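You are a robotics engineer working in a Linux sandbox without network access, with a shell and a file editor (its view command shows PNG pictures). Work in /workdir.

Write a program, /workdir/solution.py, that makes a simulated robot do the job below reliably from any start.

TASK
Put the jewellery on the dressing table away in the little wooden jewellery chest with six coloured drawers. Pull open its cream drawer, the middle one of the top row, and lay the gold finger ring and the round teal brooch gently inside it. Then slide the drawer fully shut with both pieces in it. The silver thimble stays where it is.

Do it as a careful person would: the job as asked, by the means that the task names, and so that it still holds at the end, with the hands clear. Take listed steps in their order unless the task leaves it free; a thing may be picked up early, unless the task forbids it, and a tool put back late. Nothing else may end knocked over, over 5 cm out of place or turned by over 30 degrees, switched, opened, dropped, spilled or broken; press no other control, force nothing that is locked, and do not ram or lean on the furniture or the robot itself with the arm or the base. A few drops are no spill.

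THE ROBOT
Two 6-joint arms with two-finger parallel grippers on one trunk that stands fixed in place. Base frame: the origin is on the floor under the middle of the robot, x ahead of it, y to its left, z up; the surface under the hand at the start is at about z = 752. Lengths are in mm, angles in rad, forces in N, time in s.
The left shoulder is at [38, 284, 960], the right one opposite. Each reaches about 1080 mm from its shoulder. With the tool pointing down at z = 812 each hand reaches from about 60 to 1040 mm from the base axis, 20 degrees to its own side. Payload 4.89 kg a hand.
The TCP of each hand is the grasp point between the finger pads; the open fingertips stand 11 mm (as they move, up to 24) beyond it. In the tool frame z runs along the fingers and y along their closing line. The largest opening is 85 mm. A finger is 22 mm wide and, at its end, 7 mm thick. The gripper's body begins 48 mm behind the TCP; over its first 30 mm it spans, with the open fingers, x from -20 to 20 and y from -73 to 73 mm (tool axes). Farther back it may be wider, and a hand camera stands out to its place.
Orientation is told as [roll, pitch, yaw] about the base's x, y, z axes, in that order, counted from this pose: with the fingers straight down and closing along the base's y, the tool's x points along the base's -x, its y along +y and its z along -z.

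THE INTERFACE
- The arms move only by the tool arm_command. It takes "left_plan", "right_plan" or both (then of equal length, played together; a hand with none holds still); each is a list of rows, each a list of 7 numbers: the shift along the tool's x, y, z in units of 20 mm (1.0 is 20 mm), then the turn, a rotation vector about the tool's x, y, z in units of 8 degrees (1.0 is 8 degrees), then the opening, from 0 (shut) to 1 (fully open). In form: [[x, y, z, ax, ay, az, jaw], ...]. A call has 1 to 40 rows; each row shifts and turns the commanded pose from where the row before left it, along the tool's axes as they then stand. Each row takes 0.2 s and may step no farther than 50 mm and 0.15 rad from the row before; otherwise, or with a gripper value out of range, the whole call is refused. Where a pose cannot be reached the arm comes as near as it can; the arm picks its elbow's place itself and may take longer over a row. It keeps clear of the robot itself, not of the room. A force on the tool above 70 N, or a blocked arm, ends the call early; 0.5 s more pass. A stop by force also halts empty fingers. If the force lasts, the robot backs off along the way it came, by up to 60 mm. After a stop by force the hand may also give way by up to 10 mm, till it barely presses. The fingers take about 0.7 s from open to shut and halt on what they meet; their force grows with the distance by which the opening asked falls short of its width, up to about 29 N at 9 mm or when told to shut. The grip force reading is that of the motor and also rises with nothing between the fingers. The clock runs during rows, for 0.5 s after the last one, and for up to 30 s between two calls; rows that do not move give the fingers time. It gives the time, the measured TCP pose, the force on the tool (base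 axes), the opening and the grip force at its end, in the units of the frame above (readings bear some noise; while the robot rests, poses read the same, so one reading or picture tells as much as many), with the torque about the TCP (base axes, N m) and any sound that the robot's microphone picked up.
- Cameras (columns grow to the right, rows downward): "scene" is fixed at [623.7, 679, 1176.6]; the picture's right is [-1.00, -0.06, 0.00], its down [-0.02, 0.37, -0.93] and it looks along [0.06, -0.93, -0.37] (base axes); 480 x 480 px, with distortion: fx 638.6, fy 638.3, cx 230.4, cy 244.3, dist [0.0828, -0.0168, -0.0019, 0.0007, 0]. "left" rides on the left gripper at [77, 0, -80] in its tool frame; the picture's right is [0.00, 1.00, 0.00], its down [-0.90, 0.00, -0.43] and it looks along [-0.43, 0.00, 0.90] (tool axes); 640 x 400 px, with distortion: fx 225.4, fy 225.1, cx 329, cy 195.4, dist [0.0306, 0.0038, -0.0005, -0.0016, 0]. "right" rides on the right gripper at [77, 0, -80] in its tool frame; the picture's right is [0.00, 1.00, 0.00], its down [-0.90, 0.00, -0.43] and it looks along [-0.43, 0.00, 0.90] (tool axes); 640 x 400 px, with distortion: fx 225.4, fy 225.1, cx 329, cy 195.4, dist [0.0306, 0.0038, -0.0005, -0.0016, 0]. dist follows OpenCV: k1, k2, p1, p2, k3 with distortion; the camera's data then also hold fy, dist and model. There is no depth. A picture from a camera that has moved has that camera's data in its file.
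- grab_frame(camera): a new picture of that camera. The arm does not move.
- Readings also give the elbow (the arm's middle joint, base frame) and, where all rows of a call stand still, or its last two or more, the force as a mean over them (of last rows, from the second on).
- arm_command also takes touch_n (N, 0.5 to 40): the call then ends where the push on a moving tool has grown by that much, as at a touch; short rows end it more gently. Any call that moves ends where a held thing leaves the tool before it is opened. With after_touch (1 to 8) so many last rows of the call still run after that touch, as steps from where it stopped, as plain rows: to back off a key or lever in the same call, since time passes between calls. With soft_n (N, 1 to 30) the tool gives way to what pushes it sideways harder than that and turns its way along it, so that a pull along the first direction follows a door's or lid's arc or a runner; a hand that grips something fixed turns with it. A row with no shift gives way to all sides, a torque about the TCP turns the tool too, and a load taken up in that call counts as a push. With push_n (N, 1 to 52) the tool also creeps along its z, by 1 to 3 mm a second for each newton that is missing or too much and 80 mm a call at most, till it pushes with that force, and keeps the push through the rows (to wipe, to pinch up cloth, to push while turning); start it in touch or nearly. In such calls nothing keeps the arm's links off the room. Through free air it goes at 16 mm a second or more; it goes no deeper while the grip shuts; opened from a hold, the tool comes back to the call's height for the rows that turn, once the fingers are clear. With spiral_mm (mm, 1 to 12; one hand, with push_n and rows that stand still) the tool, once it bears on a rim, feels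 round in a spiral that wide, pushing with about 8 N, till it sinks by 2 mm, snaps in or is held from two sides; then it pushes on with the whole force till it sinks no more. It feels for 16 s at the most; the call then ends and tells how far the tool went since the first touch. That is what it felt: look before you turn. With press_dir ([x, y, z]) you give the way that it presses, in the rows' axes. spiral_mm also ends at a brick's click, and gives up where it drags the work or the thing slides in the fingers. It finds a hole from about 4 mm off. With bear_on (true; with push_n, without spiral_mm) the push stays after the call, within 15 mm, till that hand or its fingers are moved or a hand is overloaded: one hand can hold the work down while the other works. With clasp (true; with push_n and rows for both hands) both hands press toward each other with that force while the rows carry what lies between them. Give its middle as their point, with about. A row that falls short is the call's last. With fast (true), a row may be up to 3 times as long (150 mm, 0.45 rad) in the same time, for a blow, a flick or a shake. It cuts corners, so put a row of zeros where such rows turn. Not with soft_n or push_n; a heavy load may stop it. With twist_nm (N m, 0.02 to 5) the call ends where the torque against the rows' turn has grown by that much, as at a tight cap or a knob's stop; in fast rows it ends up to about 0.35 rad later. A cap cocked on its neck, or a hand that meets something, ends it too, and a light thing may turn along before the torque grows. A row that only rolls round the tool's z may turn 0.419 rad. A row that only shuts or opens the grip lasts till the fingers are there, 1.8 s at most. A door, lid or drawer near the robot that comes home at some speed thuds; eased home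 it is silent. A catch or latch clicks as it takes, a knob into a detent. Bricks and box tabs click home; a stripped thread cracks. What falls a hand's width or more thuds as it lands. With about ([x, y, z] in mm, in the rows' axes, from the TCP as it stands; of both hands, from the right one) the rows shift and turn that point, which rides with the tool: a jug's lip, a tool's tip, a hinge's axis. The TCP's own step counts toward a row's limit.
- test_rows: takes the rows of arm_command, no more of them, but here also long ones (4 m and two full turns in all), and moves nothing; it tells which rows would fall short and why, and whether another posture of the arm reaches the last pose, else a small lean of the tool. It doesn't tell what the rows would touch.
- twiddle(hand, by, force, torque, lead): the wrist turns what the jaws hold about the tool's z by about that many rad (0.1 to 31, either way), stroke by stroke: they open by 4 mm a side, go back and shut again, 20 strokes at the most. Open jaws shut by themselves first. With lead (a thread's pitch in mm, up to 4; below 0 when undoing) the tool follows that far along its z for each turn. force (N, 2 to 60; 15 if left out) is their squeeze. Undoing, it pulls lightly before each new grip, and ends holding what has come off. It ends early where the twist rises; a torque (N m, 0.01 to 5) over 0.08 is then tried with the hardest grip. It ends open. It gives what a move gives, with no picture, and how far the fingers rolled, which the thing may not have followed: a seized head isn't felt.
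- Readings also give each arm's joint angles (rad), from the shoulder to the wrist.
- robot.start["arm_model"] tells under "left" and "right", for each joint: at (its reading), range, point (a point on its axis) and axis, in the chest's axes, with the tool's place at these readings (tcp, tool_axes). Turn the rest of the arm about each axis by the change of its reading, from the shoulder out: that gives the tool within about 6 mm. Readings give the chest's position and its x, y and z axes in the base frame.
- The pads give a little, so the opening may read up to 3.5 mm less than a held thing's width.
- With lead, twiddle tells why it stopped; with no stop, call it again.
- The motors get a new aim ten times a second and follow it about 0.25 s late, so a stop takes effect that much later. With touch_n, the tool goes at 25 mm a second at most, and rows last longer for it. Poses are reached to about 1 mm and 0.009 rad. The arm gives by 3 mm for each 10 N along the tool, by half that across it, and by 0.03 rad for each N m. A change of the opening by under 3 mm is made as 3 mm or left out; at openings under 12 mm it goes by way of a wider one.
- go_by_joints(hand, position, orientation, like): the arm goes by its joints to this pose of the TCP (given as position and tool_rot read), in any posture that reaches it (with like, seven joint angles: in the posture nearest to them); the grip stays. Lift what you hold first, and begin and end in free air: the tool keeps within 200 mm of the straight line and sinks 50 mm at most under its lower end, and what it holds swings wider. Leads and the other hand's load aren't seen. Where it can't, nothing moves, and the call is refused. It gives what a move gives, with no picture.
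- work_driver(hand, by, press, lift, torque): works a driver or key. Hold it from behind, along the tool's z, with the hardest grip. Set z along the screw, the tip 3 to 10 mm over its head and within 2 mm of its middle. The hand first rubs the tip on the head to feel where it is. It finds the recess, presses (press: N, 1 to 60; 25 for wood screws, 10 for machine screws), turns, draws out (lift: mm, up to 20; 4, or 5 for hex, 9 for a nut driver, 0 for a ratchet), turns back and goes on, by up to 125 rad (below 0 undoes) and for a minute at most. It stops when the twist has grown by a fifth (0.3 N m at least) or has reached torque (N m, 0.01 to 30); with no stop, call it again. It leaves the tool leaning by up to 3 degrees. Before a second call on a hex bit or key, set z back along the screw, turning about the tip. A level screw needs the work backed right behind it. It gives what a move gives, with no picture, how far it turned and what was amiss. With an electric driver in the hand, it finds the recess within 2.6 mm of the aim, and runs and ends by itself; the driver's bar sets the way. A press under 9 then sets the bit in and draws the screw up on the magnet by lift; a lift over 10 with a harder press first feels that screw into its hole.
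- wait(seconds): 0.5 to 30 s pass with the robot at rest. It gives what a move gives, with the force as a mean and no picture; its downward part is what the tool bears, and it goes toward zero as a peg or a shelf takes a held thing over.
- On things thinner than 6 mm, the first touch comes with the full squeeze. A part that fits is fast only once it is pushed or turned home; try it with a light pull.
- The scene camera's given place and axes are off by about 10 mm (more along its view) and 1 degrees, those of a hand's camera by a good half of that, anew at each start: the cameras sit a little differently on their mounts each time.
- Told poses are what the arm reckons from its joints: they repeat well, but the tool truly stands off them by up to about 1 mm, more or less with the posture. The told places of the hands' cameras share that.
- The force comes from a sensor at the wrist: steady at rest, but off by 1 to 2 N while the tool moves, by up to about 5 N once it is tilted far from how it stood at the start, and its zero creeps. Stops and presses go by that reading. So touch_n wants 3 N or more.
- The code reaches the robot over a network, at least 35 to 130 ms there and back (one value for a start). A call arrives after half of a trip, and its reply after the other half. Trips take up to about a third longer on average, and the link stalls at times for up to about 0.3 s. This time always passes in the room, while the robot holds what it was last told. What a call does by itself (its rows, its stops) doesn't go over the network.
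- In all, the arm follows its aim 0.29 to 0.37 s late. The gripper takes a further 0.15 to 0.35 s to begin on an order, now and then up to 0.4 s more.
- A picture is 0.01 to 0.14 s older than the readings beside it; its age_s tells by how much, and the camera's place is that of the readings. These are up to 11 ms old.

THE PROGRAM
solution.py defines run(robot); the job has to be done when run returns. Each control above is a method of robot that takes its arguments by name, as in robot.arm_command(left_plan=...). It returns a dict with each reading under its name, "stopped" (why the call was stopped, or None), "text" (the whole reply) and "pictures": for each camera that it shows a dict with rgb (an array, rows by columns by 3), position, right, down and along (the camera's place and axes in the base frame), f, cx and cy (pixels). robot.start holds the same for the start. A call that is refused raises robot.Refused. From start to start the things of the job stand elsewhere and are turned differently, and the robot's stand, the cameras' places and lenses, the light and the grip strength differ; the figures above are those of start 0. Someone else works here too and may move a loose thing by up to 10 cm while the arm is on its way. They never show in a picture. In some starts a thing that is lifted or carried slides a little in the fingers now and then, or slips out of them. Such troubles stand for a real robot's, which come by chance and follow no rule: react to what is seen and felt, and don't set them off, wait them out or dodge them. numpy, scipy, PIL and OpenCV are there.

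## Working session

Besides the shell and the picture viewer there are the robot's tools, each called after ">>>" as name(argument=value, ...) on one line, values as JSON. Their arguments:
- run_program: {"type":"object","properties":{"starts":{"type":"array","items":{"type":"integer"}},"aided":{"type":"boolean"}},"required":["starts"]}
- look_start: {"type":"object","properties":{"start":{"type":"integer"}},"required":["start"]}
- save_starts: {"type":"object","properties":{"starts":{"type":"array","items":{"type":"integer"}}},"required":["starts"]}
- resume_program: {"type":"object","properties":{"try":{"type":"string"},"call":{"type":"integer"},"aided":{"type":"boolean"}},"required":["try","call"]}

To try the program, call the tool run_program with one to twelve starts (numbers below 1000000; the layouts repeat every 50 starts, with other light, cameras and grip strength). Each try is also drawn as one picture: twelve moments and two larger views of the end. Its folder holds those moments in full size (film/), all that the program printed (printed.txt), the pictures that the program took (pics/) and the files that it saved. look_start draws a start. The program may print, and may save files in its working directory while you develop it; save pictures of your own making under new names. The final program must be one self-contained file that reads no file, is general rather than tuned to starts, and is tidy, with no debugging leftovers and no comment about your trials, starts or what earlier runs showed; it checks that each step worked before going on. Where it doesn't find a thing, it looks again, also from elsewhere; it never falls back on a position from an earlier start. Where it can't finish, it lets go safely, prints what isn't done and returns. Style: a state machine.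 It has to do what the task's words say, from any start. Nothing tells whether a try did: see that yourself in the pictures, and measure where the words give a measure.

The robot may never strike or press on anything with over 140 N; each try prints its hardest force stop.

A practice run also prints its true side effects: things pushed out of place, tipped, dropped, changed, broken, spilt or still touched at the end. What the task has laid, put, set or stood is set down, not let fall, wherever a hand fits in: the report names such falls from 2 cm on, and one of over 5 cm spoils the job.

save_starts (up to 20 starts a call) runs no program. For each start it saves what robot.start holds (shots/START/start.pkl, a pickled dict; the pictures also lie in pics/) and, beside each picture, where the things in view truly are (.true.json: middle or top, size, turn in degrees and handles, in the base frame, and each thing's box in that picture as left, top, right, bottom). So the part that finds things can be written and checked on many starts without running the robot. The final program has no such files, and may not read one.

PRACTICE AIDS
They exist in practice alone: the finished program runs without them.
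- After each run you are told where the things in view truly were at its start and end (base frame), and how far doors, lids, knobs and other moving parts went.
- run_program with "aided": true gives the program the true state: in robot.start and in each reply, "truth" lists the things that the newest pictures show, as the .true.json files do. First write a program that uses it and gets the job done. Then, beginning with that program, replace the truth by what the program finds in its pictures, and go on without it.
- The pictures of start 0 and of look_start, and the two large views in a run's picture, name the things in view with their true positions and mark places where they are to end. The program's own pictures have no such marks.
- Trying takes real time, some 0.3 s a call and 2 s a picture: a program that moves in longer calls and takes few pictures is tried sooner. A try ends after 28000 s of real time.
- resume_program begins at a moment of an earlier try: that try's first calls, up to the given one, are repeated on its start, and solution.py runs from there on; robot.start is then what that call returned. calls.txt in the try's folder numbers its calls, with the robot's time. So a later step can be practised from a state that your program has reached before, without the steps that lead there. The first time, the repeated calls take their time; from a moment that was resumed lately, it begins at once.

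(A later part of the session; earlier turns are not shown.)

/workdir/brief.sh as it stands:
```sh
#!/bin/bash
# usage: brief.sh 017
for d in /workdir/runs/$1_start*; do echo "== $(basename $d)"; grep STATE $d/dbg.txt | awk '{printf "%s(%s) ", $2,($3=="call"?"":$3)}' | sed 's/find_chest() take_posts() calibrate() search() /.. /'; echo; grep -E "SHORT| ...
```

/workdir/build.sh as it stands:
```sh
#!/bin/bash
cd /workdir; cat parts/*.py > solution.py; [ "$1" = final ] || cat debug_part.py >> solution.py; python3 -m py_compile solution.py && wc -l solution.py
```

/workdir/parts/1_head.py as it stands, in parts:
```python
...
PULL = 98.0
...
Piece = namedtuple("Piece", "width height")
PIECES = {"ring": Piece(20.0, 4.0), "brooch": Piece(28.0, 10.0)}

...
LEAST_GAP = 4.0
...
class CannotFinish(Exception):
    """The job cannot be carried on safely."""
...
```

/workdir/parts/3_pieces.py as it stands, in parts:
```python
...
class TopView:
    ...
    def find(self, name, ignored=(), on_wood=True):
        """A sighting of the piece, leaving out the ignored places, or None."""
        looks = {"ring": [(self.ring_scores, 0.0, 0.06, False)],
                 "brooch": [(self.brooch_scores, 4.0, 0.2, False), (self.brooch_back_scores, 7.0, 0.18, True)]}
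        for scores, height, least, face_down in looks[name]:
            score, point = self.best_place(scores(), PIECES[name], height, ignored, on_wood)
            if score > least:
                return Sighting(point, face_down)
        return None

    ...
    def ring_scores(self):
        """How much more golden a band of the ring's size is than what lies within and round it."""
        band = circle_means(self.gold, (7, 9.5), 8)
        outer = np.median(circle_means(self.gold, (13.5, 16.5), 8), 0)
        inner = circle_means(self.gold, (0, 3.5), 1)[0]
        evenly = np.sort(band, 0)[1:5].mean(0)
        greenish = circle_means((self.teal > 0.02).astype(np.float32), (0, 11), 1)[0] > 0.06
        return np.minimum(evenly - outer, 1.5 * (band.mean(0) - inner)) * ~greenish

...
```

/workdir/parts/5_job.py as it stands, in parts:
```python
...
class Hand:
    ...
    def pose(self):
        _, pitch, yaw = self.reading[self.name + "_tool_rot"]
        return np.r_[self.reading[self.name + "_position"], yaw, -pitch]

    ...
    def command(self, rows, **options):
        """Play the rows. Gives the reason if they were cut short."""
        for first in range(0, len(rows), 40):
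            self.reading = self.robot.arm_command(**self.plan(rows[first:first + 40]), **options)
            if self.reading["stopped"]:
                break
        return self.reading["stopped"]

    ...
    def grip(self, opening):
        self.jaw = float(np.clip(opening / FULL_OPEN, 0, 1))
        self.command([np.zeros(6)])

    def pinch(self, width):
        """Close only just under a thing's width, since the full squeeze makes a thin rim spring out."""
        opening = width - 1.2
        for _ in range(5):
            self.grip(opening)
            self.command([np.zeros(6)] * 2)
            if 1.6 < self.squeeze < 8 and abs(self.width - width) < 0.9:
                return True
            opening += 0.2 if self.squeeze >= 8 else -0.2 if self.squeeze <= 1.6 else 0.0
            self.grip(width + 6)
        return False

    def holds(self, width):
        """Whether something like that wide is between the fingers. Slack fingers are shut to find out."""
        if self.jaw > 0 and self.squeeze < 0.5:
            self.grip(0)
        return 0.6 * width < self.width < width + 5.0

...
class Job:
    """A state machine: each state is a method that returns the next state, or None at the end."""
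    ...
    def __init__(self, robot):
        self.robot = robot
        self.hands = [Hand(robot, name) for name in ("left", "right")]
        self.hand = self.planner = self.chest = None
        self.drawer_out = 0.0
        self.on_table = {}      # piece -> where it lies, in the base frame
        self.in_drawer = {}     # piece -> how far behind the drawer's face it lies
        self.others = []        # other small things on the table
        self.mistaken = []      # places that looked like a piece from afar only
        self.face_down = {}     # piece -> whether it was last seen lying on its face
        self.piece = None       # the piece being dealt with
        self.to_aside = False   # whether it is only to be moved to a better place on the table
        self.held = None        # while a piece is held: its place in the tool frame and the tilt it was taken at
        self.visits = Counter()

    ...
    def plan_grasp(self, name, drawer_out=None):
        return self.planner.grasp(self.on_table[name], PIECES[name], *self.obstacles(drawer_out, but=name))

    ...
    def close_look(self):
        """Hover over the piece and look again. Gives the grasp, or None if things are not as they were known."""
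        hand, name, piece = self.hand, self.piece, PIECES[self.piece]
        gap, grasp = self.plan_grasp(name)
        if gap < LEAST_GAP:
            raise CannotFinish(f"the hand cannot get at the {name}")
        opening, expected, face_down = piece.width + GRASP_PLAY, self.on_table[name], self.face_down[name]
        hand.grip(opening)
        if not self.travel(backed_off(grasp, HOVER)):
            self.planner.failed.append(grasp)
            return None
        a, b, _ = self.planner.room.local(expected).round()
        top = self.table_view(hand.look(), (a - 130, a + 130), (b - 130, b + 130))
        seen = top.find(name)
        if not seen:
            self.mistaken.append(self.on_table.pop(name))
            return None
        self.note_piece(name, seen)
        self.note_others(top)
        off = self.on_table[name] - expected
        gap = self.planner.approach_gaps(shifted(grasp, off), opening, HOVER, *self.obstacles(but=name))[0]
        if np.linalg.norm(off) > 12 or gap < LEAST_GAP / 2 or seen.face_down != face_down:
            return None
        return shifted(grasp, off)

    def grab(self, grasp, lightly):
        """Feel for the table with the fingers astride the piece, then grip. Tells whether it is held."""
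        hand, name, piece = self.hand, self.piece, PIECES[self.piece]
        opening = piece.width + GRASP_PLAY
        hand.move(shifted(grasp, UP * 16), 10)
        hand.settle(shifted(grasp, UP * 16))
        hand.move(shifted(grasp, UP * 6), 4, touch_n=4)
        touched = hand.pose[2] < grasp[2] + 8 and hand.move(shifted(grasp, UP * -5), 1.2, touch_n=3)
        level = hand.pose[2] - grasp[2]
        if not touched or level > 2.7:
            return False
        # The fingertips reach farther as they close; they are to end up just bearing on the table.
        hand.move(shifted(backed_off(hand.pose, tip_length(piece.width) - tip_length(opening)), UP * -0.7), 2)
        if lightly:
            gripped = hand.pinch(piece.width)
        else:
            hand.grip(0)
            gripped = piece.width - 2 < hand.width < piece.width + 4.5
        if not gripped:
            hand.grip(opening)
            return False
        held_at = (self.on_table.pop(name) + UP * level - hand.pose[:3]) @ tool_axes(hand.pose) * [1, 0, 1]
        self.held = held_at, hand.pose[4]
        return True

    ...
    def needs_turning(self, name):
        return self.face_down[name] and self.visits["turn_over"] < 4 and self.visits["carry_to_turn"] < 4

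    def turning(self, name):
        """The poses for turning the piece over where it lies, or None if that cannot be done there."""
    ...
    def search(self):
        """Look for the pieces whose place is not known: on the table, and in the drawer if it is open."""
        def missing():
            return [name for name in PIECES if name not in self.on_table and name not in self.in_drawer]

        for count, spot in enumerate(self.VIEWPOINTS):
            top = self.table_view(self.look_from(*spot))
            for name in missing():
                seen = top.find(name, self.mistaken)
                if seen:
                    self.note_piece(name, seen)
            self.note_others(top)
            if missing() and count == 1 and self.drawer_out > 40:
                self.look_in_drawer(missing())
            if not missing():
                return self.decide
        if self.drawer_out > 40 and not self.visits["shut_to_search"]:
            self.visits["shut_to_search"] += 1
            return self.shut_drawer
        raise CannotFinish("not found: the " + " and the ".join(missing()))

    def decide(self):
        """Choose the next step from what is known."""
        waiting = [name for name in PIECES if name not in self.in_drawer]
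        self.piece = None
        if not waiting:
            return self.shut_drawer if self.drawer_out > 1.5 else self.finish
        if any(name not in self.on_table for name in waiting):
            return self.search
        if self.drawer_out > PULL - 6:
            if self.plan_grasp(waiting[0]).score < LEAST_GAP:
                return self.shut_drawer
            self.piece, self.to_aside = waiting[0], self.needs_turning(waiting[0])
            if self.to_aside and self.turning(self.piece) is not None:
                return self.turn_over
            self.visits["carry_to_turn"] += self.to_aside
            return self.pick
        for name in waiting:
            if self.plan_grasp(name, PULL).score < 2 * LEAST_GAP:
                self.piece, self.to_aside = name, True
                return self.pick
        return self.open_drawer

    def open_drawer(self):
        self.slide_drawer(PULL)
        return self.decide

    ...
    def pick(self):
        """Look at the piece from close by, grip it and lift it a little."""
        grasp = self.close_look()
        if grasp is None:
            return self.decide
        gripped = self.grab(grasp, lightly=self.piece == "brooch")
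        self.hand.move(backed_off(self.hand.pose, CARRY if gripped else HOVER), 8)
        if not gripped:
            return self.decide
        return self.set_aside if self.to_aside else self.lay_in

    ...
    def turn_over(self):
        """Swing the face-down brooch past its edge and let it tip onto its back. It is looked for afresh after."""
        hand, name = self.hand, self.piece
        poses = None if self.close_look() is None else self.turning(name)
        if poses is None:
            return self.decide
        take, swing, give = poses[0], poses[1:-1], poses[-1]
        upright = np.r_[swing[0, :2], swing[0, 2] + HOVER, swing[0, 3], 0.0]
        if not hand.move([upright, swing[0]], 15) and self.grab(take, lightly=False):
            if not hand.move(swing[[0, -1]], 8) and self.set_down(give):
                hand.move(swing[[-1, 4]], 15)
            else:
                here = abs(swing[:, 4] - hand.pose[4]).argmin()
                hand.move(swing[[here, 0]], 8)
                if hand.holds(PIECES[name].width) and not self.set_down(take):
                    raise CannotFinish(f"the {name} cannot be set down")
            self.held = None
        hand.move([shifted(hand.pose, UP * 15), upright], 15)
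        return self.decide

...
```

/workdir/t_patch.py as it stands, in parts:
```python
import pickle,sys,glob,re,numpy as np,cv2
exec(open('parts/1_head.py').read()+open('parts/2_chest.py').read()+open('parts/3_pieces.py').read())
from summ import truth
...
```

```bash
cd /workdir && grep -h "find ring" runs/00[78]*/dbg.txt runs/01[67]*/dbg.txt | awk '{print $3}' | sort -n | head -12 | tr '\n' ' '; python3 - <<'EOF'
p='parts/3_pieces.py'; s=open(p).read()
s=s.replace('(self.ring_scores, 0.0, 0.06, False)','(self.ring_scores, 0.0, 0.08, False)')
s=s.replace('''"""How much more golden a band of the ring's size is than what lies within and round it."""''','''"""How much more golden a band of the ring's size is than what lies within and round it; nothing if green."""''')
open(p,'w').write(s)
p='parts/1_head.py'; s=open(p).read()
s=s.replace('Piece(28.0, 10.0)','Piece(27.7, 10.0)')
open(p,'w').write(s)
p='parts/5_job.py'; s=open(p).read()
a=s.index('    def pinch(self, width):'); b=s.index('    def holds(self, width):')
s=s[:a]+'''    def pinch(self, width):
        """Grip lightly, by closing only just under the width felt: a hard squeeze can make a thin thing spring out."""
        opening = width - 0.9
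        for _ in range(8):
            self.grip(opening)
            self.command([np.zeros(6)] * 2)
            if not width - 1.2 < self.width < width + 4:
                return False
            if 1.6 < self.squeeze < 8:
                return True
            opening = max(opening + 0.2, self.width - 0.9) if self.squeeze >= 8 else opening - 0.25
            self.grip(self.width + 6)
        return False

'''+s[b:]
s=s.replace('def grab(self, grasp, lightly):','def grab(self, grasp):')
s=s.replace('''        if lightly:
            gripped = hand.pinch(piece.width)
        else:
            hand.grip(0)
            gripped = piece.width - 2 < hand.width < piece.width + 4.5
        if not gripped:
''','''        if not hand.pinch(piece.width):
''')
s=s.replace('self.grab(grasp, lightly=self.piece == "brooch")','self.grab(grasp)').replace('self.grab(take, lightly=False)','self.grab(take)')
a=s.index('        if self.drawer_out > PULL - 6:\n            if self.plan_grasp(waiting[0])'); b=s.index('    def open_drawer(self):')
s=s[:a]+'''        reachable = [name for name in waiting if self.plan_grasp(name, 0.0).score >= LEAST_GAP]
        if not reachable:
            self.mistaken += [self.on_table.pop(name) for name in waiting]
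            return self.search
        is_open = self.drawer_out > PULL - 6
        due = [name for name in reachable if is_open or self.plan_grasp(name, PULL).score < 2 * LEAST_GAP]
        if not due:
            return self.open_drawer
        if self.plan_grasp(due[0]).score < LEAST_GAP:
            return self.shut_drawer
        self.piece, self.to_aside = due[0], not is_open or self.needs_turning(due[0])
        if is_open and self.to_aside:
            if self.turning(self.piece) is not None:
                return self.turn_over
            self.visits["carry_to_turn"] += 1
        return self.pick

'''+s[b:]
s=s.replace('''        gap, grasp = self.plan_grasp(name)
        if gap < LEAST_GAP:
            raise CannotFinish(f"the hand cannot get at the {name}")
        opening, expected''','''        grasp = self.plan_grasp(name).pose
        opening, expected''')
s=s.replace('raise CannotFinish("not found: the " + " and the ".join(missing()))','raise CannotFinish("the " + " and the ".join(missing()) + " could not be found within the hand\'s reach")')
s=s.replace("# places that looked like a piece from afar only","# places that looked like a piece from afar only, or are out of reach")
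open(p,'w').write(s)
EOF
./build.sh
```

```text
0.1 0.136 0.145 0.155 0.167 0.175 0.177 0.184 0.187 0.188 0.19 0.191 1255 solution.py
```

>>> run_program(starts=[10,13,17,19,20,22,24,26])

```text
start 10: the program ran to its end; ended at 140 s after 85 calls; force stops 0; side effects: none; picture: runs/021_start10/film.png
truly, at the start (base frame, mm): trinket chest cream drawer middle [783.0, 170.0, 839.0], slid to 0.0 (shut 0.0, open 100.0); finger ring middle [540.0, -68.0, 754.0], turned 118.0 degrees; brooch middle [560.0, 150.0, 757.0], turned 70.0 degrees; thimble middle [581.0, -150.0, 762.0], turned -90.0 degrees; table mirror glass middle [818.0, -220.0, 932.0], turned to 0.0 degrees (shut 0.0, open 60.0); trinket chest pink drawer middle [783.0, 85.0, 839.0], slid to 0.0 (shut 0.0, open 100.0); trinket chest green drawer middle [783.0, 85.0, 777.0], slid to 0.0 (shut 0.0, open 100.0); perfume bottle middle [858.0, -50.0, 802.0], turned -90.0 degrees; table mirror middle [818.0, -221.0, 842.0], turned -105.0 degrees; trinket chest middle [811.0, 170.0, 817.0], turned -90.0 degrees; trinket chest blue drawer middle [783.0, 170.0, 777.0], slid to 0.0 (shut 0.0, open 100.0)
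truly, at the end (base frame, mm): trinket chest cream drawer middle [783.0, 170.0, 839.0], slid to 0.0 (shut 0.0, open 100.0); finger ring middle [795.0, 171.0, 826.0], turned 120.0 degrees; brooch middle [761.0, 171.0, 829.0], turned 26.0 degrees; trinket chest pink drawer middle [782.0, 86.0, 839.0], slid to 0.0 (shut 0.0, open 100.0); trinket chest green drawer middle [782.0, 86.0, 777.0], slid to 0.0 (shut 0.0, open 100.0); trinket chest teal drawer middle [783.0, 255.0, 839.0], slid to 0.0 (shut 0.0, open 100.0); trinket chest blue drawer middle [783.0, 170.0, 777.0], slid to 0.0 (shut 0.0, open 100.0); trinket chest middle [811.0, 170.0, 817.0], turned -90.0 degrees; thimble middle [581.0, -150.0, 762.0], turned -90.0 degrees; trinket chest yellow drawer middle [783.0, 255.0, 777.0], slid to 0.0 (shut 0.0, open 100.0); dressing table left drawer middle [673.0, 155.0, 650.0], slid to 0.0 (shut 0.0, open 289.0); perfume bottle middle [858.0, -50.0, 802.0], turned -90.0 degrees; table mirror glass middle [818.0, -220.0, 932.0], turned to 0.0 degrees (shut 0.0, open 60.0)
truly, parts that move: trinket chest cream drawer slides from 0 (shut) to 100 (open) mm: 0 at the start, 0 to 97.9 on the way, 0 at the end; table mirror glass turns from 0 (shut) to 60 (open) degrees: 0 at the start, 0 to 0 on the way, 0 at the end; trinket chest pink drawer slides from 0 (shut) to 100 (open) mm: 0 at the start, 0 to 0 on the way, 0 at the end; trinket chest green drawer slides from 0 (shut) to 100 (open) mm: 0 at the start, 0 to 0 on the way, 0 at the end; trinket chest blue drawer slides from 0 (shut) to 100 (open) mm: 0 at the start, 0 to 0 on the way, 0 at the end; trinket chest teal drawer slides from 0 (shut) to 100 (open) mm: 0 at the start, 0 to 0 on the way, 0 at the end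; trinket chest yellow drawer slides from 0 (shut) to 100 (open) mm: 0 at the start, 0 to 0 on the way, 0 at the end; dressing table left drawer slides from 0 (shut) to 289 (open) mm: 0 at the start, 0 to 0 on the way, 0 at the end
Done: the ring and the brooch are in the cream drawer, and it is shut.

start 13: the program ran to its end; ended at 142 s after 83 calls; force stops 0; side effects: none; picture: runs/021_start13/film.png
truly, at the start (base frame, mm): trinket chest cream drawer middle [742.0, 170.0, 839.0], slid to 0.0 (shut 0.0, open 100.0); finger ring middle [627.0, 34.0, 754.0], turned 62.0 degrees; brooch middle [491.0, 148.0, 757.0], turned 44.0 degrees; thimble middle [540.0, -150.0, 762.0], turned -90.0 degrees; table mirror glass middle [768.0, -220.0, 932.0], turned to 0.0 degrees (shut 0.0, open 60.0); trinket chest pink drawer middle [742.0, 85.0, 839.0], slid to 0.0 (shut 0.0, open 100.0); perfume bottle middle [808.0, -50.0, 802.0], turned -90.0 degrees; trinket chest green drawer middle [742.0, 85.0, 777.0], slid to 0.0 (shut 0.0, open 100.0); table mirror middle [768.0, -221.0, 842.0], turned -105.0 degrees; trinket chest middle [770.0, 170.0, 817.0], turned -90.0 degrees; trinket chest blue drawer middle [742.0, 170.0, 777.0], slid to 0.0 (shut 0.0, open 100.0); dressing table right drawer middle [623.0, -175.0, 650.0], slid to 0.0 (shut 0.0, open 289.0); trinket chest teal drawer middle [742.0, 255.0, 839.0], slid to 0.0 (shut 0.0, open 100.0); dressing table left drawer middle [623.0, 155.0, 650.0], slid to 0.0 (shut 0.0, open 289.0); right wardrobe door middle [327.0, 660.0, 1140.0], turned to 0.0 degrees (shut 0.0, open 108.0); trinket chest yellow drawer middle [742.0, 255.0, 777.0], slid to 0.0 (shut 0.0, open 100.0)
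truly, at the end (base frame, mm): trinket chest cream drawer middle [742.0, 170.0, 839.0], slid to 0.0 (shut 0.0, open 100.0); finger ring middle [754.0, 171.0, 826.0], turned 0.0 degrees; brooch middle [719.0, 171.0, 829.0], turned 45.0 degrees; trinket chest pink drawer middle [742.0, 86.0, 839.0], slid to 0.0 (shut 0.0, open 100.0); trinket chest green drawer middle [742.0, 86.0, 777.0], slid to 0.0 (shut 0.0, open 100.0); trinket chest teal drawer middle [742.0, 255.0, 839.0], slid to 0.0 (shut 0.0, open 100.0); trinket chest blue drawer middle [742.0, 170.0, 777.0], slid to 0.0 (shut 0.0, open 100.0); trinket chest middle [770.0, 170.0, 817.0], turned -90.0 degrees; thimble middle [540.0, -150.0, 762.0], turned -90.0 degrees; trinket chest yellow drawer middle [742.0, 255.0, 777.0], slid to 0.0 (shut 0.0, open 100.0); perfume bottle middle [808.0, -50.0, 802.0], turned -90.0 degrees; dressing table left drawer middle [623.0, 155.0, 650.0], slid to 0.0 (shut 0.0, open 289.0); table mirror glass middle [768.0, -220.0, 932.0], turned to 0.0 degrees (shut 0.0, open 60.0)
truly, parts that move: trinket chest cream drawer slides from 0 (shut) to 100 (open) mm: 0 at the start, 0 to 98.5 on the way, 0 at the end; table mirror glass turns from 0 (shut) to 60 (open) degrees: 0 at the start, 0 to 0 on the way, 0 at the end; trinket chest pink drawer slides from 0 (shut) to 100 (open) mm: 0 at the start, 0 to 0 on the way, 0 at the end; trinket chest green drawer slides from 0 (shut) to 100 (open) mm: 0 at the start, 0 to 0 on the way, 0 at the end; trinket chest blue drawer slides from 0 (shut) to 100 (open) mm: 0 at the start, 0 to 0 on the way, 0 at the end; dressing table right drawer slides from 0 (shut) to 289 (open) mm: 0 at the start, 0 to 0 on the way, 0 at the end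; trinket chest teal drawer slides from 0 (shut) to 100 (open) mm: 0 at the start, 0 to 0 on the way, 0 at the end; dressing table left drawer slides from 0 (shut) to 289 (open) mm: 0 at the start, 0 to 0 on the way, 0 at the end
Done: the ring and the brooch are in the cream drawer, and it is shut.

start 17: the program ran to its end; ended at 145 s after 86 calls; force stops 0; side effects: none; picture: runs/021_start17/film.png
truly, at the start (base frame, mm): trinket chest cream drawer middle [895.0, -18.0, 839.0], slid to 0.0 (shut 0.0, open 100.0); finger ring middle [620.0, -122.0, 754.0], turned 53.0 degrees; brooch middle [573.0, -76.0, 757.0], turned -179.0 degrees; table mirror glass middle [635.0, -310.0, 932.0], turned to 0.0 degrees (shut 0.0, open 60.0); table mirror middle [635.0, -310.0, 842.0], turned -150.0 degrees; perfume bottle middle [783.0, -218.0, 802.0], turned -135.0 degrees; thimble middle [526.0, -102.0, 762.0], turned -135.0 degrees; trinket chest pink drawer middle [835.0, -78.0, 839.0], slid to 0.0 (shut 0.0, open 100.0); dressing table right drawer middle [564.0, -175.0, 650.0], slid to 0.0 (shut 0.0, open 289.0); trinket chest green drawer middle [835.0, -78.0, 777.0], slid to 0.0 (shut 0.0, open 100.0); trinket chest teal drawer middle [955.0, 42.0, 839.0], slid to 0.0 (shut 0.0, open 100.0); trinket chest blue drawer middle [895.0, -18.0, 777.0], slid to 0.0 (shut 0.0, open 100.0); trinket chest yellow drawer middle [955.0, 42.0, 777.0], slid to 0.0 (shut 0.0, open 100.0); trinket chest middle [915.0, -38.0, 817.0], turned -135.0 degrees; dressing table left drawer middle [797.0, 58.0, 650.0], slid to 0.0 (shut 0.0, open 289.0)
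truly, at the end (base frame, mm): trinket chest cream drawer middle [895.0, -18.0, 839.0], slid to 0.0 (shut 0.0, open 100.0); table mirror glass middle [635.0, -310.0, 932.0], turned to 0.0 degrees (shut 0.0, open 60.0); trinket chest pink drawer middle [835.0, -77.0, 839.0], slid to 0.0 (shut 0.0, open 100.0); trinket chest green drawer middle [835.0, -77.0, 777.0], slid to 0.0 (shut 0.0, open 100.0); trinket chest teal drawer middle [955.0, 42.0, 839.0], slid to 0.0 (shut 0.0, open 100.0); trinket chest blue drawer middle [895.0, -18.0, 777.0], slid to 0.0 (shut 0.0, open 100.0); trinket chest middle [915.0, -38.0, 817.0], turned -135.0 degrees; thimble middle [526.0, -102.0, 762.0], turned -135.0 degrees; trinket chest yellow drawer middle [955.0, 42.0, 777.0], slid to 0.0 (shut 0.0, open 100.0); perfume bottle middle [783.0, -218.0, 802.0], turned -135.0 degrees; dressing table left drawer middle [797.0, 58.0, 650.0], slid to 0.0 (shut 0.0, open 289.0); table mirror middle [635.0, -310.0, 842.0], turned -150.0 degrees
truly, parts that move: trinket chest cream drawer slides from 0 (shut) to 100 (open) mm: 0 at the start, 0 to 98.4 on the way, 0 at the end; table mirror glass turns from 0 (shut) to 60 (open) degrees: 0 at the start, 0 to 0 on the way, 0 at the end; trinket chest pink drawer slides from 0 (shut) to 100 (open) mm: 0 at the start, 0 to 0 on the way, 0 at the end; dressing table right drawer slides from 0 (shut) to 289 (open) mm: 0 at the start, 0 to 0 on the way, 0 at the end; trinket chest green drawer slides from 0 (shut) to 100 (open) mm: 0 at the start, 0 to 0 on the way, 0 at the end; trinket chest teal drawer slides from 0 (shut) to 100 (open) mm: 0 at the start, 0 to 0 on the way, 0 at the end; trinket chest blue drawer slides from 0 (shut) to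 100 (open) mm: 0 at the start, 0 to 0 on the way, 0 at the end; trinket chest yellow drawer slides from 0 (shut) to 100 (open) mm: 0 at the start, 0 to 0 on the way, 0 at the end
Done: the ring and the brooch are in the cream drawer, and it is shut.

start 19: the program ran to its end; ended at 156 s after 89 calls; force stops 0; side effects: none; picture: runs/021_start19/film.png
truly, at the start (base frame, mm): trinket chest cream drawer middle [820.0, 149.0, 839.0], slid to 0.0 (shut 0.0, open 100.0); finger ring middle [656.0, -90.0, 754.0], turned 97.0 degrees; trinket chest cream drawer floor top [828.0, 149.0, 824.0], turned -90.0 degrees; brooch middle [568.0, -109.0, 757.0], turned -170.0 degrees; table mirror glass middle [818.0, -270.0, 932.0], turned to 0.0 degrees (shut 0.0, open 60.0); thimble middle [618.0, -171.0, 762.0], turned -90.0 degrees; table mirror middle [818.0, -271.0, 842.0], turned -105.0 degrees; perfume bottle middle [858.0, -100.0, 802.0], turned -90.0 degrees; dressing table right drawer middle [673.0, -225.0, 650.0], slid to 0.0 (shut 0.0, open 289.0); trinket chest pink drawer middle [820.0, 64.0, 839.0], slid to 0.0 (shut 0.0, open 100.0); trinket chest green drawer middle [820.0, 64.0, 777.0], slid to 0.0 (shut 0.0, open 100.0)
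truly, at the end (base frame, mm): trinket chest cream drawer middle [820.0, 148.0, 839.0], slid to 0.0 (shut 0.0, open 100.0); finger ring middle [831.0, 148.0, 826.0], turned 97.0 degrees; brooch middle [798.0, 148.0, 829.0], turned -170.0 degrees; trinket chest pink drawer middle [820.0, 64.0, 839.0], slid to 0.0 (shut 0.0, open 100.0); trinket chest green drawer middle [820.0, 64.0, 777.0], slid to 0.0 (shut 0.0, open 100.0); trinket chest teal drawer middle [819.0, 233.0, 839.0], slid to 0.0 (shut 0.0, open 100.0); trinket chest blue drawer middle [820.0, 148.0, 777.0], slid to 0.0 (shut 0.0, open 100.0); trinket chest middle [848.0, 148.0, 817.0], turned -90.0 degrees; thimble middle [618.0, -171.0, 762.0], turned -90.0 degrees; trinket chest yellow drawer middle [819.0, 233.0, 777.0], slid to 0.0 (shut 0.0, open 100.0); perfume bottle middle [858.0, -100.0, 802.0], turned -90.0 degrees; dressing table left drawer middle [673.0, 105.0, 650.0], slid to 0.0 (shut 0.0, open 289.0); right wardrobe door middle [377.0, 610.0, 1140.0], turned to 0.0 degrees (shut 0.0, open 108.0); table mirror glass middle [818.0, -270.0, 932.0], turned to 0.0 degrees (shut 0.0, open 60.0)
truly, parts that move: trinket chest cream drawer slides from 0 (shut) to 100 (open) mm: 0 at the start, 0 to 97.5 on the way, 0 at the end; table mirror glass turns from 0 (shut) to 60 (open) degrees: 0 at the start, 0 to 0 on the way, 0 at the end; dressing table right drawer slides from 0 (shut) to 289 (open) mm: 0 at the start, 0 to 0 on the way, 0 at the end; trinket chest pink drawer slides from 0 (shut) to 100 (open) mm: 0 at the start, 0 to 0 on the way, 0 at the end; trinket chest green drawer slides from 0 (shut) to 100 (open) mm: 0 at the start, 0 to 0 on the way, 0 at the end; right wardrobe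 door turns from 0 (shut) to 108 (open) degrees: 0 at the start, 0 to 0 on the way, 0 at the end; trinket chest teal drawer slides from 0 (shut) to 100 (open) mm: 0 at the start, 0 to 0 on the way, 0 at the end; trinket chest blue drawer slides from 0 (shut) to 100 (open) mm: 0 at the start, 0 to 0 on the way, 0 at the end
Done: the ring and the brooch are in the cream drawer, and it is shut.

start 20: the program ran to its end; ended at 145 s after 92 calls; force stops 0; side effects: none; picture: runs/021_start20/film.png
truly, at the start (base frame, mm): trinket chest cream drawer middle [889.0, -12.0, 839.0], slid to 0.0 (shut 0.0, open 100.0); finger ring middle [649.0, -117.0, 754.0], turned -121.0 degrees; brooch middle [683.0, -28.0, 757.0], turned -125.0 degrees; table mirror glass middle [635.0, -310.0, 932.0], turned to 0.0 degrees (shut 0.0, open 60.0); perfume bottle middle [783.0, -218.0, 802.0], turned -135.0 degrees; table mirror middle [635.0, -310.0, 842.0], turned -150.0 degrees; trinket chest pink drawer middle [829.0, -72.0, 839.0], slid to 0.0 (shut 0.0, open 100.0); bedroom light switch middle [683.0, -429.0, 1120.0], turned to 10.0 degrees (shut 0.0, open 10.0); trinket chest green drawer middle [829.0, -72.0, 777.0], slid to 0.0 (shut 0.0, open 100.0); thimble middle [520.0, -96.0, 762.0], turned -135.0 degrees; trinket chest middle [909.0, -33.0, 817.0], turned -135.0 degrees; trinket chest blue drawer middle [889.0, -12.0, 777.0], slid to 0.0 (shut 0.0, open 100.0); dressing table right drawer middle [564.0, -175.0, 650.0], slid to 0.0 (shut 0.0, open 289.0); trinket chest teal drawer middle [949.0, 47.0, 839.0], slid to 0.0 (shut 0.0, open 100.0); trinket chest yellow drawer middle [949.0, 47.0, 777.0], slid to 0.0 (shut 0.0, open 100.0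); dressing table left drawer middle [797.0, 58.0, 650.0], slid to 0.0 (shut 0.0, open 289.0)
truly, at the end (base frame, mm): trinket chest cream drawer middle [889.0, -13.0, 839.0], slid to 0.0 (shut 0.0, open 100.0); finger ring middle [896.0, -20.0, 826.0], turned -105.0 degrees; bedroom light switch middle [683.0, -429.0, 1120.0], turned to 10.0 degrees (shut 0.0, open 10.0); table mirror glass middle [635.0, -310.0, 932.0], turned to 0.0 degrees (shut 0.0, open 60.0); trinket chest pink drawer middle [829.0, -72.0, 839.0], slid to 0.0 (shut 0.0, open 100.0); trinket chest green drawer middle [829.0, -72.0, 777.0], slid to 0.0 (shut 0.0, open 100.0); trinket chest teal drawer middle [949.0, 47.0, 839.0], slid to 0.0 (shut 0.0, open 100.0); trinket chest blue drawer middle [889.0, -13.0, 777.0], slid to 0.0 (shut 0.0, open 100.0); trinket chest middle [909.0, -33.0, 817.0], turned -135.0 degrees; thimble middle [520.0, -96.0, 762.0], turned -135.0 degrees; table mirror middle [635.0, -310.0, 842.0], turned -150.0 degrees; trinket chest yellow drawer middle [949.0, 47.0, 777.0], slid to 0.0 (shut 0.0, open 100.0); perfume bottle middle [783.0, -218.0, 802.0], turned -135.0 degrees; dressing table left drawer middle [797.0, 58.0, 650.0], slid to 0.0 (shut 0.0, open 289.0)
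truly, parts that move: trinket chest cream drawer slides from 0 (shut) to 100 (open) mm: 0 at the start, 0 to 97.2 on the way, 0 at the end; table mirror glass turns from 0 (shut) to 60 (open) degrees: 0 at the start, 0 to 0 on the way, 0 at the end; trinket chest pink drawer slides from 0 (shut) to 100 (open) mm: 0 at the start, 0 to 0 on the way, 0 at the end; bedroom light switch turns from 0 (shut) to 10 (open) degrees: 10 at the start, 10 to 10 on the way, 10 at the end; trinket chest green drawer slides from 0 (shut) to 100 (open) mm: 0 at the start, 0 to 0 on the way, 0 at the end; trinket chest blue drawer slides from 0 (shut) to 100 (open) mm: 0 at the start, 0 to 0 on the way, 0 at the end; dressing table right drawer slides from 0 (shut) to 289 (open) mm: 0 at the start, 0 to 0 on the way, 0 at the end; trinket chest teal drawer slides from 0 (shut) to 100 (open) mm: 0 at the start, 0 to 0 on the way, 0 at the end
Done: the ring and the brooch are in the cream drawer, and it is shut.

start 22: the program ran to its end; ended at 143 s after 86 calls; force stops 0; side effects: none; picture: runs/021_start22/film.png
truly, at the start (base frame, mm): trinket chest cream drawer middle [892.0, -15.0, 839.0], slid to 0.0 (shut 0.0, open 100.0); finger ring middle [542.0, -68.0, 754.0], turned -37.0 degrees; brooch middle [697.0, -42.0, 757.0], turned -62.0 degrees; table mirror glass middle [635.0, -310.0, 932.0], turned to 0.0 degrees (shut 0.0, open 60.0); bedroom light switch middle [683.0, -428.0, 1120.0], turned to 10.0 degrees (shut 0.0, open 10.0); perfume bottle middle [784.0, -218.0, 802.0], turned -135.0 degrees; table mirror middle [635.0, -310.0, 842.0], turned -150.0 degrees; trinket chest pink drawer middle [832.0, -75.0, 839.0], slid to 0.0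 (shut 0.0, open 100.0); thimble middle [523.0, -99.0, 762.0], turned -135.0 degrees; trinket chest green drawer middle [832.0, -75.0, 777.0], slid to 0.0 (shut 0.0, open 100.0); trinket chest middle [912.0, -35.0, 817.0], turned -135.0 degrees; right wardrobe door middle [945.0, 625.0, 1140.0], turned to 0.0 degrees (shut 0.0, open 108.0); dressing table right drawer middle [564.0, -175.0, 650.0], slid to 0.0 (shut 0.0, open 289.0); trinket chest blue drawer middle [892.0, -15.0, 777.0], slid to 0.0 (shut 0.0, open 100.0); trinket chest teal drawer middle [952.0, 45.0, 839.0], slid to 0.0 (shut 0.0, open 100.0)
truly, at the end (base frame, mm): trinket chest cream drawer middle [892.0, -15.0, 839.0], slid to 0.0 (shut 0.0, open 100.0); finger ring middle [901.0, -22.0, 826.0], turned 15.0 degrees; table mirror glass middle [635.0, -310.0, 932.0], turned to 0.0 degrees (shut 0.0, open 60.0); bedroom light switch middle [683.0, -428.0, 1120.0], turned to 10.0 degrees (shut 0.0, open 10.0); trinket chest pink drawer middle [832.0, -74.0, 839.0], slid to 0.0 (shut 0.0, open 100.0); trinket chest green drawer middle [832.0, -74.0, 777.0], slid to 0.0 (shut 0.0, open 100.0); trinket chest teal drawer middle [952.0, 45.0, 839.0], slid to 0.0 (shut 0.0, open 100.0); trinket chest blue drawer middle [892.0, -15.0, 777.0], slid to 0.0 (shut 0.0, open 100.0); trinket chest middle [912.0, -35.0, 817.0], turned -135.0 degrees; thimble middle [523.0, -99.0, 762.0], turned -135.0 degrees; trinket chest yellow drawer middle [952.0, 45.0, 777.0], slid to 0.0 (shut 0.0, open 100.0); perfume bottle middle [784.0, -218.0, 802.0], turned -135.0 degrees; table mirror middle [635.0, -310.0, 842.0], turned -150.0 degrees; dressing table left drawer middle [797.0, 58.0, 650.0], slid to 0.0 (shut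 0.0, open 289.0)
truly, parts that move: trinket chest cream drawer slides from 0 (shut) to 100 (open) mm: 0 at the start, 0 to 97.3 on the way, 0 at the end; table mirror glass turns from 0 (shut) to 60 (open) degrees: 0 at the start, 0 to 0 on the way, 0 at the end; bedroom light switch turns from 0 (shut) to 10 (open) degrees: 10 at the start, 10 to 10 on the way, 10 at the end; trinket chest pink drawer slides from 0 (shut) to 100 (open) mm: 0 at the start, 0 to 0 on the way, 0 at the end; trinket chest green drawer slides from 0 (shut) to 100 (open) mm: 0 at the start, 0 to 0 on the way, 0 at the end; right wardrobe door turns from 0 (shut) to 108 (open) degrees: 0 at the start, 0 to 0 on the way, 0 at the end; dressing table right drawer slides from 0 (shut) to 289 (open) mm: 0 at the start, 0 to 0 on the way, 0 at the end; trinket chest blue drawer slides from 0 (shut) to 100 (open) mm: 0 at the start, 0 to 0 on the way, 0 at the end
Done: the ring and the brooch are in the cream drawer, and it is shut.

start 24: the program ran to its end; ended at 150 s after 93 calls; force stops 0; side effects: none; picture: runs/021_start24/film.png
truly, at the start (base frame, mm): trinket chest cream drawer middle [934.0, 120.0, 839.0], slid to 0.0 (shut 0.0, open 100.0); finger ring middle [700.0, -64.0, 754.0], turned -106.0 degrees; brooch middle [755.0, -100.0, 757.0], turned 171.0 degrees; right wardrobe door middle [527.0, 610.0, 1140.0], turned to 0.0 degrees (shut 0.0, open 108.0); thimble middle [732.0, -200.0, 762.0], turned -90.0 degrees
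truly, at the end (base frame, mm): trinket chest cream drawer middle [934.0, 121.0, 839.0], slid to 0.0 (shut 0.0, open 100.0); finger ring middle [953.0, 120.0, 826.0], turned -120.0 degrees; brooch middle [919.0, 121.0, 829.0], turned 171.0 degrees; trinket chest pink drawer middle [933.0, 36.0, 839.0], slid to 0.0 (shut 0.0, open 100.0); right wardrobe door middle [527.0, 610.0, 1140.0], turned to 0.0 degrees (shut 0.0, open 108.0); trinket chest green drawer middle [933.0, 36.0, 777.0], slid to 0.0 (shut 0.0, open 100.0); trinket chest teal drawer middle [934.0, 205.0, 839.0], slid to 0.0 (shut 0.0, open 100.0); trinket chest blue drawer middle [934.0, 121.0, 777.0], slid to 0.0 (shut 0.0, open 100.0); trinket chest middle [962.0, 121.0, 817.0], turned -90.0 degrees; thimble middle [732.0, -200.0, 762.0], turned -90.0 degrees; trinket chest yellow drawer middle [934.0, 205.0, 777.0], slid to 0.0 (shut 0.0, open 100.0); dressing table left drawer middle [823.0, 105.0, 650.0], slid to 0.0 (shut 0.0, open 289.0); perfume bottle middle [1008.0, -100.0, 802.0], turned -90.0 degrees; table mirror glass middle [968.0, -270.0, 932.0], turned to 0.0 degrees (shut 0.0, open 60.0)
truly, parts that move: trinket chest cream drawer slides from 0 (shut) to 100 (open) mm: 0 at the start, 0 to 97.9 on the way, 0 at the end; right wardrobe door turns from 0 (shut) to 108 (open) degrees: 0 at the start, 0 to 0 on the way, 0 at the end; trinket chest pink drawer slides from 0 (shut) to 100 (open) mm: 0 at the start, 0 to 0 on the way, 0 at the end; trinket chest green drawer slides from 0 (shut) to 100 (open) mm: 0 at the start, 0 to 0 on the way, 0 at the end; trinket chest teal drawer slides from 0 (shut) to 100 (open) mm: 0 at the start, 0 to 0 on the way, 0 at the end; trinket chest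 blue drawer slides from 0 (shut) to 100 (open) mm: 0 at the start, 0 to 0 on the way, 0 at the end; trinket chest yellow drawer slides from 0 (shut) to 100 (open) mm: 0 at the start, 0 to 0 on the way, 0 at the end; dressing table left drawer slides from 0 (shut) to 289 (open) mm: 0 at the start, 0 to 0 on the way, 0 at the end
Done: the ring and the brooch are in the cream drawer, and it is shut.

start 26: the program ran to its end; ended at 147 s after 89 calls; force stops 0; side effects: none; picture: runs/021_start26/film.png
truly, at the start (base frame, mm): trinket chest cream drawer middle [927.0, -20.0, 839.0], slid to 0.0 (shut 0.0, open 100.0); finger ring middle [747.0, -21.0, 754.0], turned -71.0 degrees; brooch middle [699.0, -42.0, 757.0], turned 148.0 degrees; table mirror glass middle [635.0, -310.0, 932.0], turned to 0.0 degrees (shut 0.0, open 60.0); bedroom light switch middle [683.0, -429.0, 1120.0], turned to 10.0 degrees (shut 0.0, open 10.0); table mirror middle [635.0, -310.0, 842.0], turned -150.0 degrees; thimble middle [558.0, -104.0, 762.0], turned -135.0 degrees; perfume bottle middle [783.0, -218.0, 802.0], turned -135.0 degrees; dressing table right drawer middle [564.0, -175.0, 650.0], slid to 0.0 (shut 0.0, open 289.0); trinket chest pink drawer middle [867.0, -80.0, 839.0], slid to 0.0 (shut 0.0, open 100.0)
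truly, at the end (base frame, mm): trinket chest cream drawer middle [928.0, -22.0, 839.0], slid to 0.0 (shut 0.0, open 100.0); trinket chest pink drawer middle [868.0, -82.0, 839.0], slid to 0.0 (shut 0.0, open 100.0); table mirror glass middle [635.0, -310.0, 932.0], turned to 0.0 degrees (shut 0.0, open 60.0); trinket chest green drawer middle [868.0, -82.0, 777.0], slid to 0.0 (shut 0.0, open 100.0); bedroom light switch middle [683.0, -429.0, 1120.0], turned to 10.0 degrees (shut 0.0, open 10.0); trinket chest teal drawer middle [988.0, 38.0, 839.0], slid to 0.0 (shut 0.0, open 100.0); trinket chest blue drawer middle [928.0, -22.0, 777.0], slid to 0.0 (shut 0.0, open 100.0); trinket chest middle [948.0, -42.0, 817.0], turned -135.0 degrees; thimble middle [558.0, -104.0, 762.0], turned -135.0 degrees; perfume bottle middle [783.0, -218.0, 802.0], turned -135.0 degrees; trinket chest yellow drawer middle [988.0, 38.0, 777.0], slid to 0.0 (shut 0.0, open 100.0); dressing table left drawer middle [797.0, 58.0, 650.0], slid to 0.0 (shut 0.0, open 289.0); table mirror middle [635.0, -310.0, 842.0], turned -150.0 degrees
truly, parts that move: trinket chest cream drawer slides from 0 (shut) to 100 (open) mm: 0 at the start, 0 to 97.3 on the way, 0 at the end; table mirror glass turns from 0 (shut) to 60 (open) degrees: 0 at the start, 0 to 0 on the way, 0 at the end; bedroom light switch turns from 0 (shut) to 10 (open) degrees: 10 at the start, 10 to 10 on the way, 10 at the end; dressing table right drawer slides from 0 (shut) to 289 (open) mm: 0 at the start, 0 to 0 on the way, 0 at the end; trinket chest pink drawer slides from 0 (shut) to 100 (open) mm: 0 at the start, 0 to 0 on the way, 0 at the end; trinket chest green drawer slides from 0 (shut) to 100 (open) mm: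 0 at the start, 0 to 0 on the way, 0 at the end; trinket chest teal drawer slides from 0 (shut) to 100 (open) mm: 0 at the start, 0 to 0 on the way, 0 at the end; trinket chest blue drawer slides from 0 (shut) to 100 (open) mm: 0 at the start, 0 to 0 on the way, 0 at the end
Done: the ring and the brooch are in the cream drawer, and it is shut.
```

```bash
cd /workdir; ./brief.sh 021; cat > pinches.py <<'EOF'
import sys,re,glob
for d in sorted(sum([glob.glob(f'runs/{a}_start*') for a in sys.argv[1:]],[])):
    L=open(d+'/dbg.txt').read().split('\n'); st=''; o=[]; on=False
    for l in L:
        if l.startswith('STATE'): st=l; on=False
        elif l.startswith('   mv') and ('pick' in st or 'turn_over' in st):
            if l.rstrip().endswith('touch'): on=True; o.append('| '+st.split()[2][0]+' t'+re.findall(r'\[([^\]]*)\]',l)[0].split(', ')[4])
            elif on and l.split()[3]=='2': o.append('/'.join(l.split(' w ')[1].split()[0:3:2]))
        elif l.startswith('   mv') and ('lay_in' in st or 'aside' in st) and "'touch_n': 3" in l: o.append('-> '+'/'.join(l.split(' w ')[1].split()[0:3:2])+' z'+re.findall(r'\[([^\]]*)\]',l)[0].split(', ')[2]+('T' if l.rstrip().endswith('touch') else ''))
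    print(d[5:],*o)
EOF
python3 pinches.py 016 017 021
```

```text
== 021_start10
.. open_drawer() pick(ring) lay_in(ring) pick(brooch) lay_in(brooch) shut_drawer() finish() 
== 021_start13
.. open_drawer() pick(ring) lay_in(ring) pick(brooch) lay_in(brooch) shut_drawer() finish() 
   mv r 133.8 15 {'soft_n': 5} [-21.4, 0.1, 110.4, 0.2, 17.8] F [-6.0, -2.8, -0.9] w 13.9 g 29.6   heard: thud
== 021_start17
.. open_drawer() pick(ring) lay_in(ring) pick(brooch) lay_in(brooch) shut_drawer() finish() 
== 021_start19
.. open_drawer() pick(ring) lay_in(ring) pick(brooch) lay_in(brooch) shut_drawer() finish() 
== 021_start20
.. open_drawer() pick(ring) lay_in(ring) pick(brooch) lay_in(brooch) shut_drawer() finish() 
== 021_start22
.. open_drawer() pick(ring) lay_in(ring) pick(brooch) lay_in(brooch) shut_drawer() finish() 
== 021_start24
.. open_drawer() pick(ring) lay_in(ring) pick(brooch) lay_in(brooch) shut_drawer() finish() 
== 021_start26
.. open_drawer() pick(ring) lay_in(ring) pick(brooch) pick(brooch) pick(brooch) lay_in(brooch) shut_drawer() finish() 
016_start0 | r t5.6 -> 20.0/28.8 z98.4T | b t-0.1 28.1/2.7 -> 28.1/2.5 z96.4T
016_start12 | r t12.0 -> 20.0/20.3 z26.2T | r t0.1 -> 21.9/20.5 z96.4T | b t0.2 28.1/2.2 -> 28.1/1.9 z95.7T
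016_start14 | r t-0.1 -> 20.0/23.9 z97.4T | b t17.9 27.6/2.4 -> 27.6/2.8 z97.5
016_start23 | r t-0.1 -> 22.8/24.7 z97.3T | b t0.2 27.9/2.5 -> 27.9/2.4 z96.9T
016_start6 | b t-0.1 27.5/2.1 -> 27.5/2.1 z24.8T | r t0.2 -> 20.0/19.8 z98.2T | b t-0.3 27.5/1.7 -> 27.5/1.5 z96.5T
016_start7 | r t11.8 -> 20.2/33.9 z26.9T | r t-0.0 -> 20.2/33.8 z97.0T | b t-0.0 27.7/1.8 -> 27.7/1.4 z96.3T
017_start10 | r t-0.0
017_start11 | r t0.1 -> 20.1/31.9 z99.3T | b t-0.2 28.1/1.0 28.1/1.9 -> 28.1/2.7 z97.9T
017_start13
017_start16 | r t-0.0 -> 20.1/35.8 z96.5T | b t0.2 27.6/3.0 -> 27.6/2.9 z95.9T
017_start18 | r t-0.2 -> 21.8/27.5 z99.2T | b t-0.0 28.1/1.9 -> 28.1/1.4 z98.2T
017_start21 | r t0.2 -> 20.0/37.7 z99.1T | b t-0.3 28.0/3.6 -> 28.0/4.1 z98.1T
017_start25 | r t0.3 -> 19.9/26.0 z99.0T | b t0.1 27.9/1.3 27.9/3.2 -> 27.9/3.5 z98.1T
017_start4 | r t-0.0 -> 20.0/20.9 z98.5T | b t-0.2 28.1/2.1 -> 28.1/1.5 z97.2T
017_start5 | r t-0.2 -> 20.0/37.6 z96.6T | b t-0.0 27.6/2.9 -> 27.6/3.4 z96.1T
017_start8 | r t-0.0 -> 19.9/34.2 z95.6T | b t-0.2 27.6/1.0 27.6/3.2 -> 27.6/3.4 z95.3T
021_start10 | r t0.1 20.0/2.0 -> 20.0/2.8 z96.2T | b t0.1 27.6/1.4 27.6/3.0 -> 27.6/3.0 z95.9T
021_start13 | r t0.2 20.0/2.5 -> 20.0/3.1 z96.0T | b t-0.1 27.5/2.4 -> 27.5/1.9 z95.8T
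021_start17 | r t5.9 20.0/24.4 20.0/3.9 -> 20.0/3.0 z97.3T | b t-0.1 27.9/2.0 -> 27.9/1.5 z96.4T
021_start19 | r t-0.0 22.9/18.5 22.9/2.8 -> 22.9/2.5 z96.1T | b t-0.2 27.5/2.7 -> 27.5/2.9 z95.7T
021_start20 | r t5.8 19.9/8.1 19.9/0.9 19.9/4.1 -> 19.9/4.6 z97.7T | b t0.2 27.5/0.8 27.5/2.8 -> 27.5/3.4 z96.4T
021_start22 | r t-0.1 20.0/3.4 -> 20.0/3.6 z96.7T | b t0.1 28.1/3.2 -> 28.1/3.3 z96.1T
021_start24 | r t-0.1 19.9/16.6 19.9/1.2 19.9/2.3 -> 19.9/2.7 z97.5T | b t-0.1 27.6/1.9 -> 27.6/1.4 z96.6T
021_start26 | r t-0.2 20.0/3.1 -> 20.0/2.6 z97.1T | b t-0.1 28.1/1.7 -> 28.1/1.3 z96.5T
```

```bash
cd /workdir && sed -n '/STATE pick brooch/,/STATE lay_in brooch/p' runs/021_start26/dbg.txt; grep -A12 "STATE shut" runs/021_start13/dbg.txt
```

```text
STATE pick brooch call 48
   mv l 82.8 1  [-5.0, -0.3, 175.6, -0.4, 8.1] F [0.0, 0.8, -0.5] w 43.7 g 0.0  
   mv l 85.8 11  [-96.8, -175.8, 66.8, -0.1, -0.1] F [0.0, -0.2, -0.1] w 43.7 g 0.1  
  look 11
  find brooch 0.988 [655.8, -0.4, 752.8] [-155.9, -175.8, 2.0]
  small [[656.0, 1.0]]
STATE pick brooch call 51
   mv l 87.2 1  [-96.8, -175.8, 67.1, -0.1, -0.1] F [0.3, -0.4, -0.1] w 43.7 g 0.0  
   mv l 88.3 2  [-156.6, -175.4, 66.9, -0.1, 0.2] F [0.1, 0.0, -0.3] w 43.7 g 0.0  
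  look 12
  find brooch 0.978 [631.4, 22.8, 752.8] [-189.6, -176.5, 2.0]
  small [[628.0, 26.0]]
STATE pick brooch call 54
   mv l 89.8 1  [-156.4, -175.5, 66.8, -0.1, -0.0] F [0.2, -0.1, -0.3] w 43.9 g 0.0  
   mv l 90.9 2  [-189.5, -176.6, 66.5, -0.6, 0.1] F [-0.1, -0.3, -0.3] w 43.7 g 0.2  
  look 13
  find brooch 0.913 [631.5, 22.7, 752.8] [-189.5, -176.7, 2.0]
  small [[625.0, 28.0]]
   mv l 92.5 3  [-189.5, -176.7, 37.8, -0.6, -0.1] F [0.1, 0.1, 0.0] w 43.7 g 0.1  
   mv l 93.8 3 {'touch_n': 4} [-189.2, -176.5, 27.9, -0.1, -0.0] F [-0.1, -0.2, 0.4] w 43.7 g 0.0  
   mv l 95.8 10 {'touch_n': 3} [-189.2, -176.7, 23.1, -0.1, -0.1] F [0.1, -0.4, 0.7] w 43.9 g 0.0  touch
   mv l 96.7 1  [-189.2, -176.9, 24.3, -0.1, -0.0] F [0.0, 0.0, 0.2] w 43.7 g 0.1  
   mv l 98.1 1  [-189.0, -177.0, 24.8, -0.1, -0.0] F [-0.4, -0.5, 1.3] w 28.1 g 1.8  
   mv l 99.2 2  [-189.1, -177.0, 24.8, -0.1, -0.0] F [-0.1, -0.6, 1.5] w 28.1 g 1.7  
   mv l 100.7 4  [-189.7, -176.2, 53.8, -0.1, -0.0] F [0.0, 0.0, -0.5] w 28.1 g 1.3  
STATE lay_in brooch call 64
STATE shut_drawer  call 68
   mv r 118.7 5  [-136.9, 0.1, 163.0, -0.1, 18.2] F [-0.4, 0.8, -1.2] w 85.3 g 0.1  
  look 14
  fit [690.9, 170.7, 751.9] 0.1 44
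  spot [689.83, 172.69, 750.4, 0.01] 1.8
  fit [690.9, 170.7, 751.9] 0.1 44
   mv r 120.5 1  [-136.8, 0.3, 163.2, -0.2, 18.1] F [-0.3, 1.3, -0.9] w 40.3 g 0.1  
   mv r 121.7 2  [-130.0, 0.3, 140.7, -0.2, 18.1] F [-0.6, 1.1, -0.3] w 40.3 g 0.1  
   mv r 124.1 8 {'touch_n': 5} [-120.0, -0.4, 110.3, 0.3, 18.1] F [-0.3, 1.1, -0.4] w 40.3 g 0.1  
   mv r 125.6 1  [-119.9, -0.5, 110.2, 0.3, 18.1] F [-0.3, 0.2, -0.1] w 13.9 g 29.5  
   mv r 130.0 18 {'soft_n': 5} [-31.3, -0.5, 110.4, 0.3, 17.9] F [-1.2, -3.3, -0.5] w 13.9 g 29.1  
   mv r 133.8 15 {'soft_n': 5} [-21.4, 0.1, 110.4, 0.2, 17.8] F [-6.0, -2.8, -0.9] w 13.9 g 29.6   heard: thud
   mv r 135.9 1  [-21.4, 0.1, 110.5, 0.2, 17.8] F [-0.8, 0.6, -0.8] w 40.0 g 0.0  
```

```bash
cd /workdir && sed -i 's/if np.linalg.norm(off) > 12 or gap/if np.linalg.norm(off) > 6 or gap/' parts/5_job.py
cat > hook_flip.py <<'EOF'

_np0=Job.note_piece
def _np(self,name,seen):
    _np0(self,name,seen)
    if name=='brooch' and not _J.get('flipped'): self.face_down[name]=True
Job.note_piece=_np
_sd=Job.set_down
def _sd2(self,pose):
    r=_sd(self,pose)
    if r and pose[4]<-1: _J['flipped']=True
    return r
Job.set_down=_sd2
EOF
./build.sh; cat hook_flip.py >> solution.py
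```

```text
1255 solution.py
```

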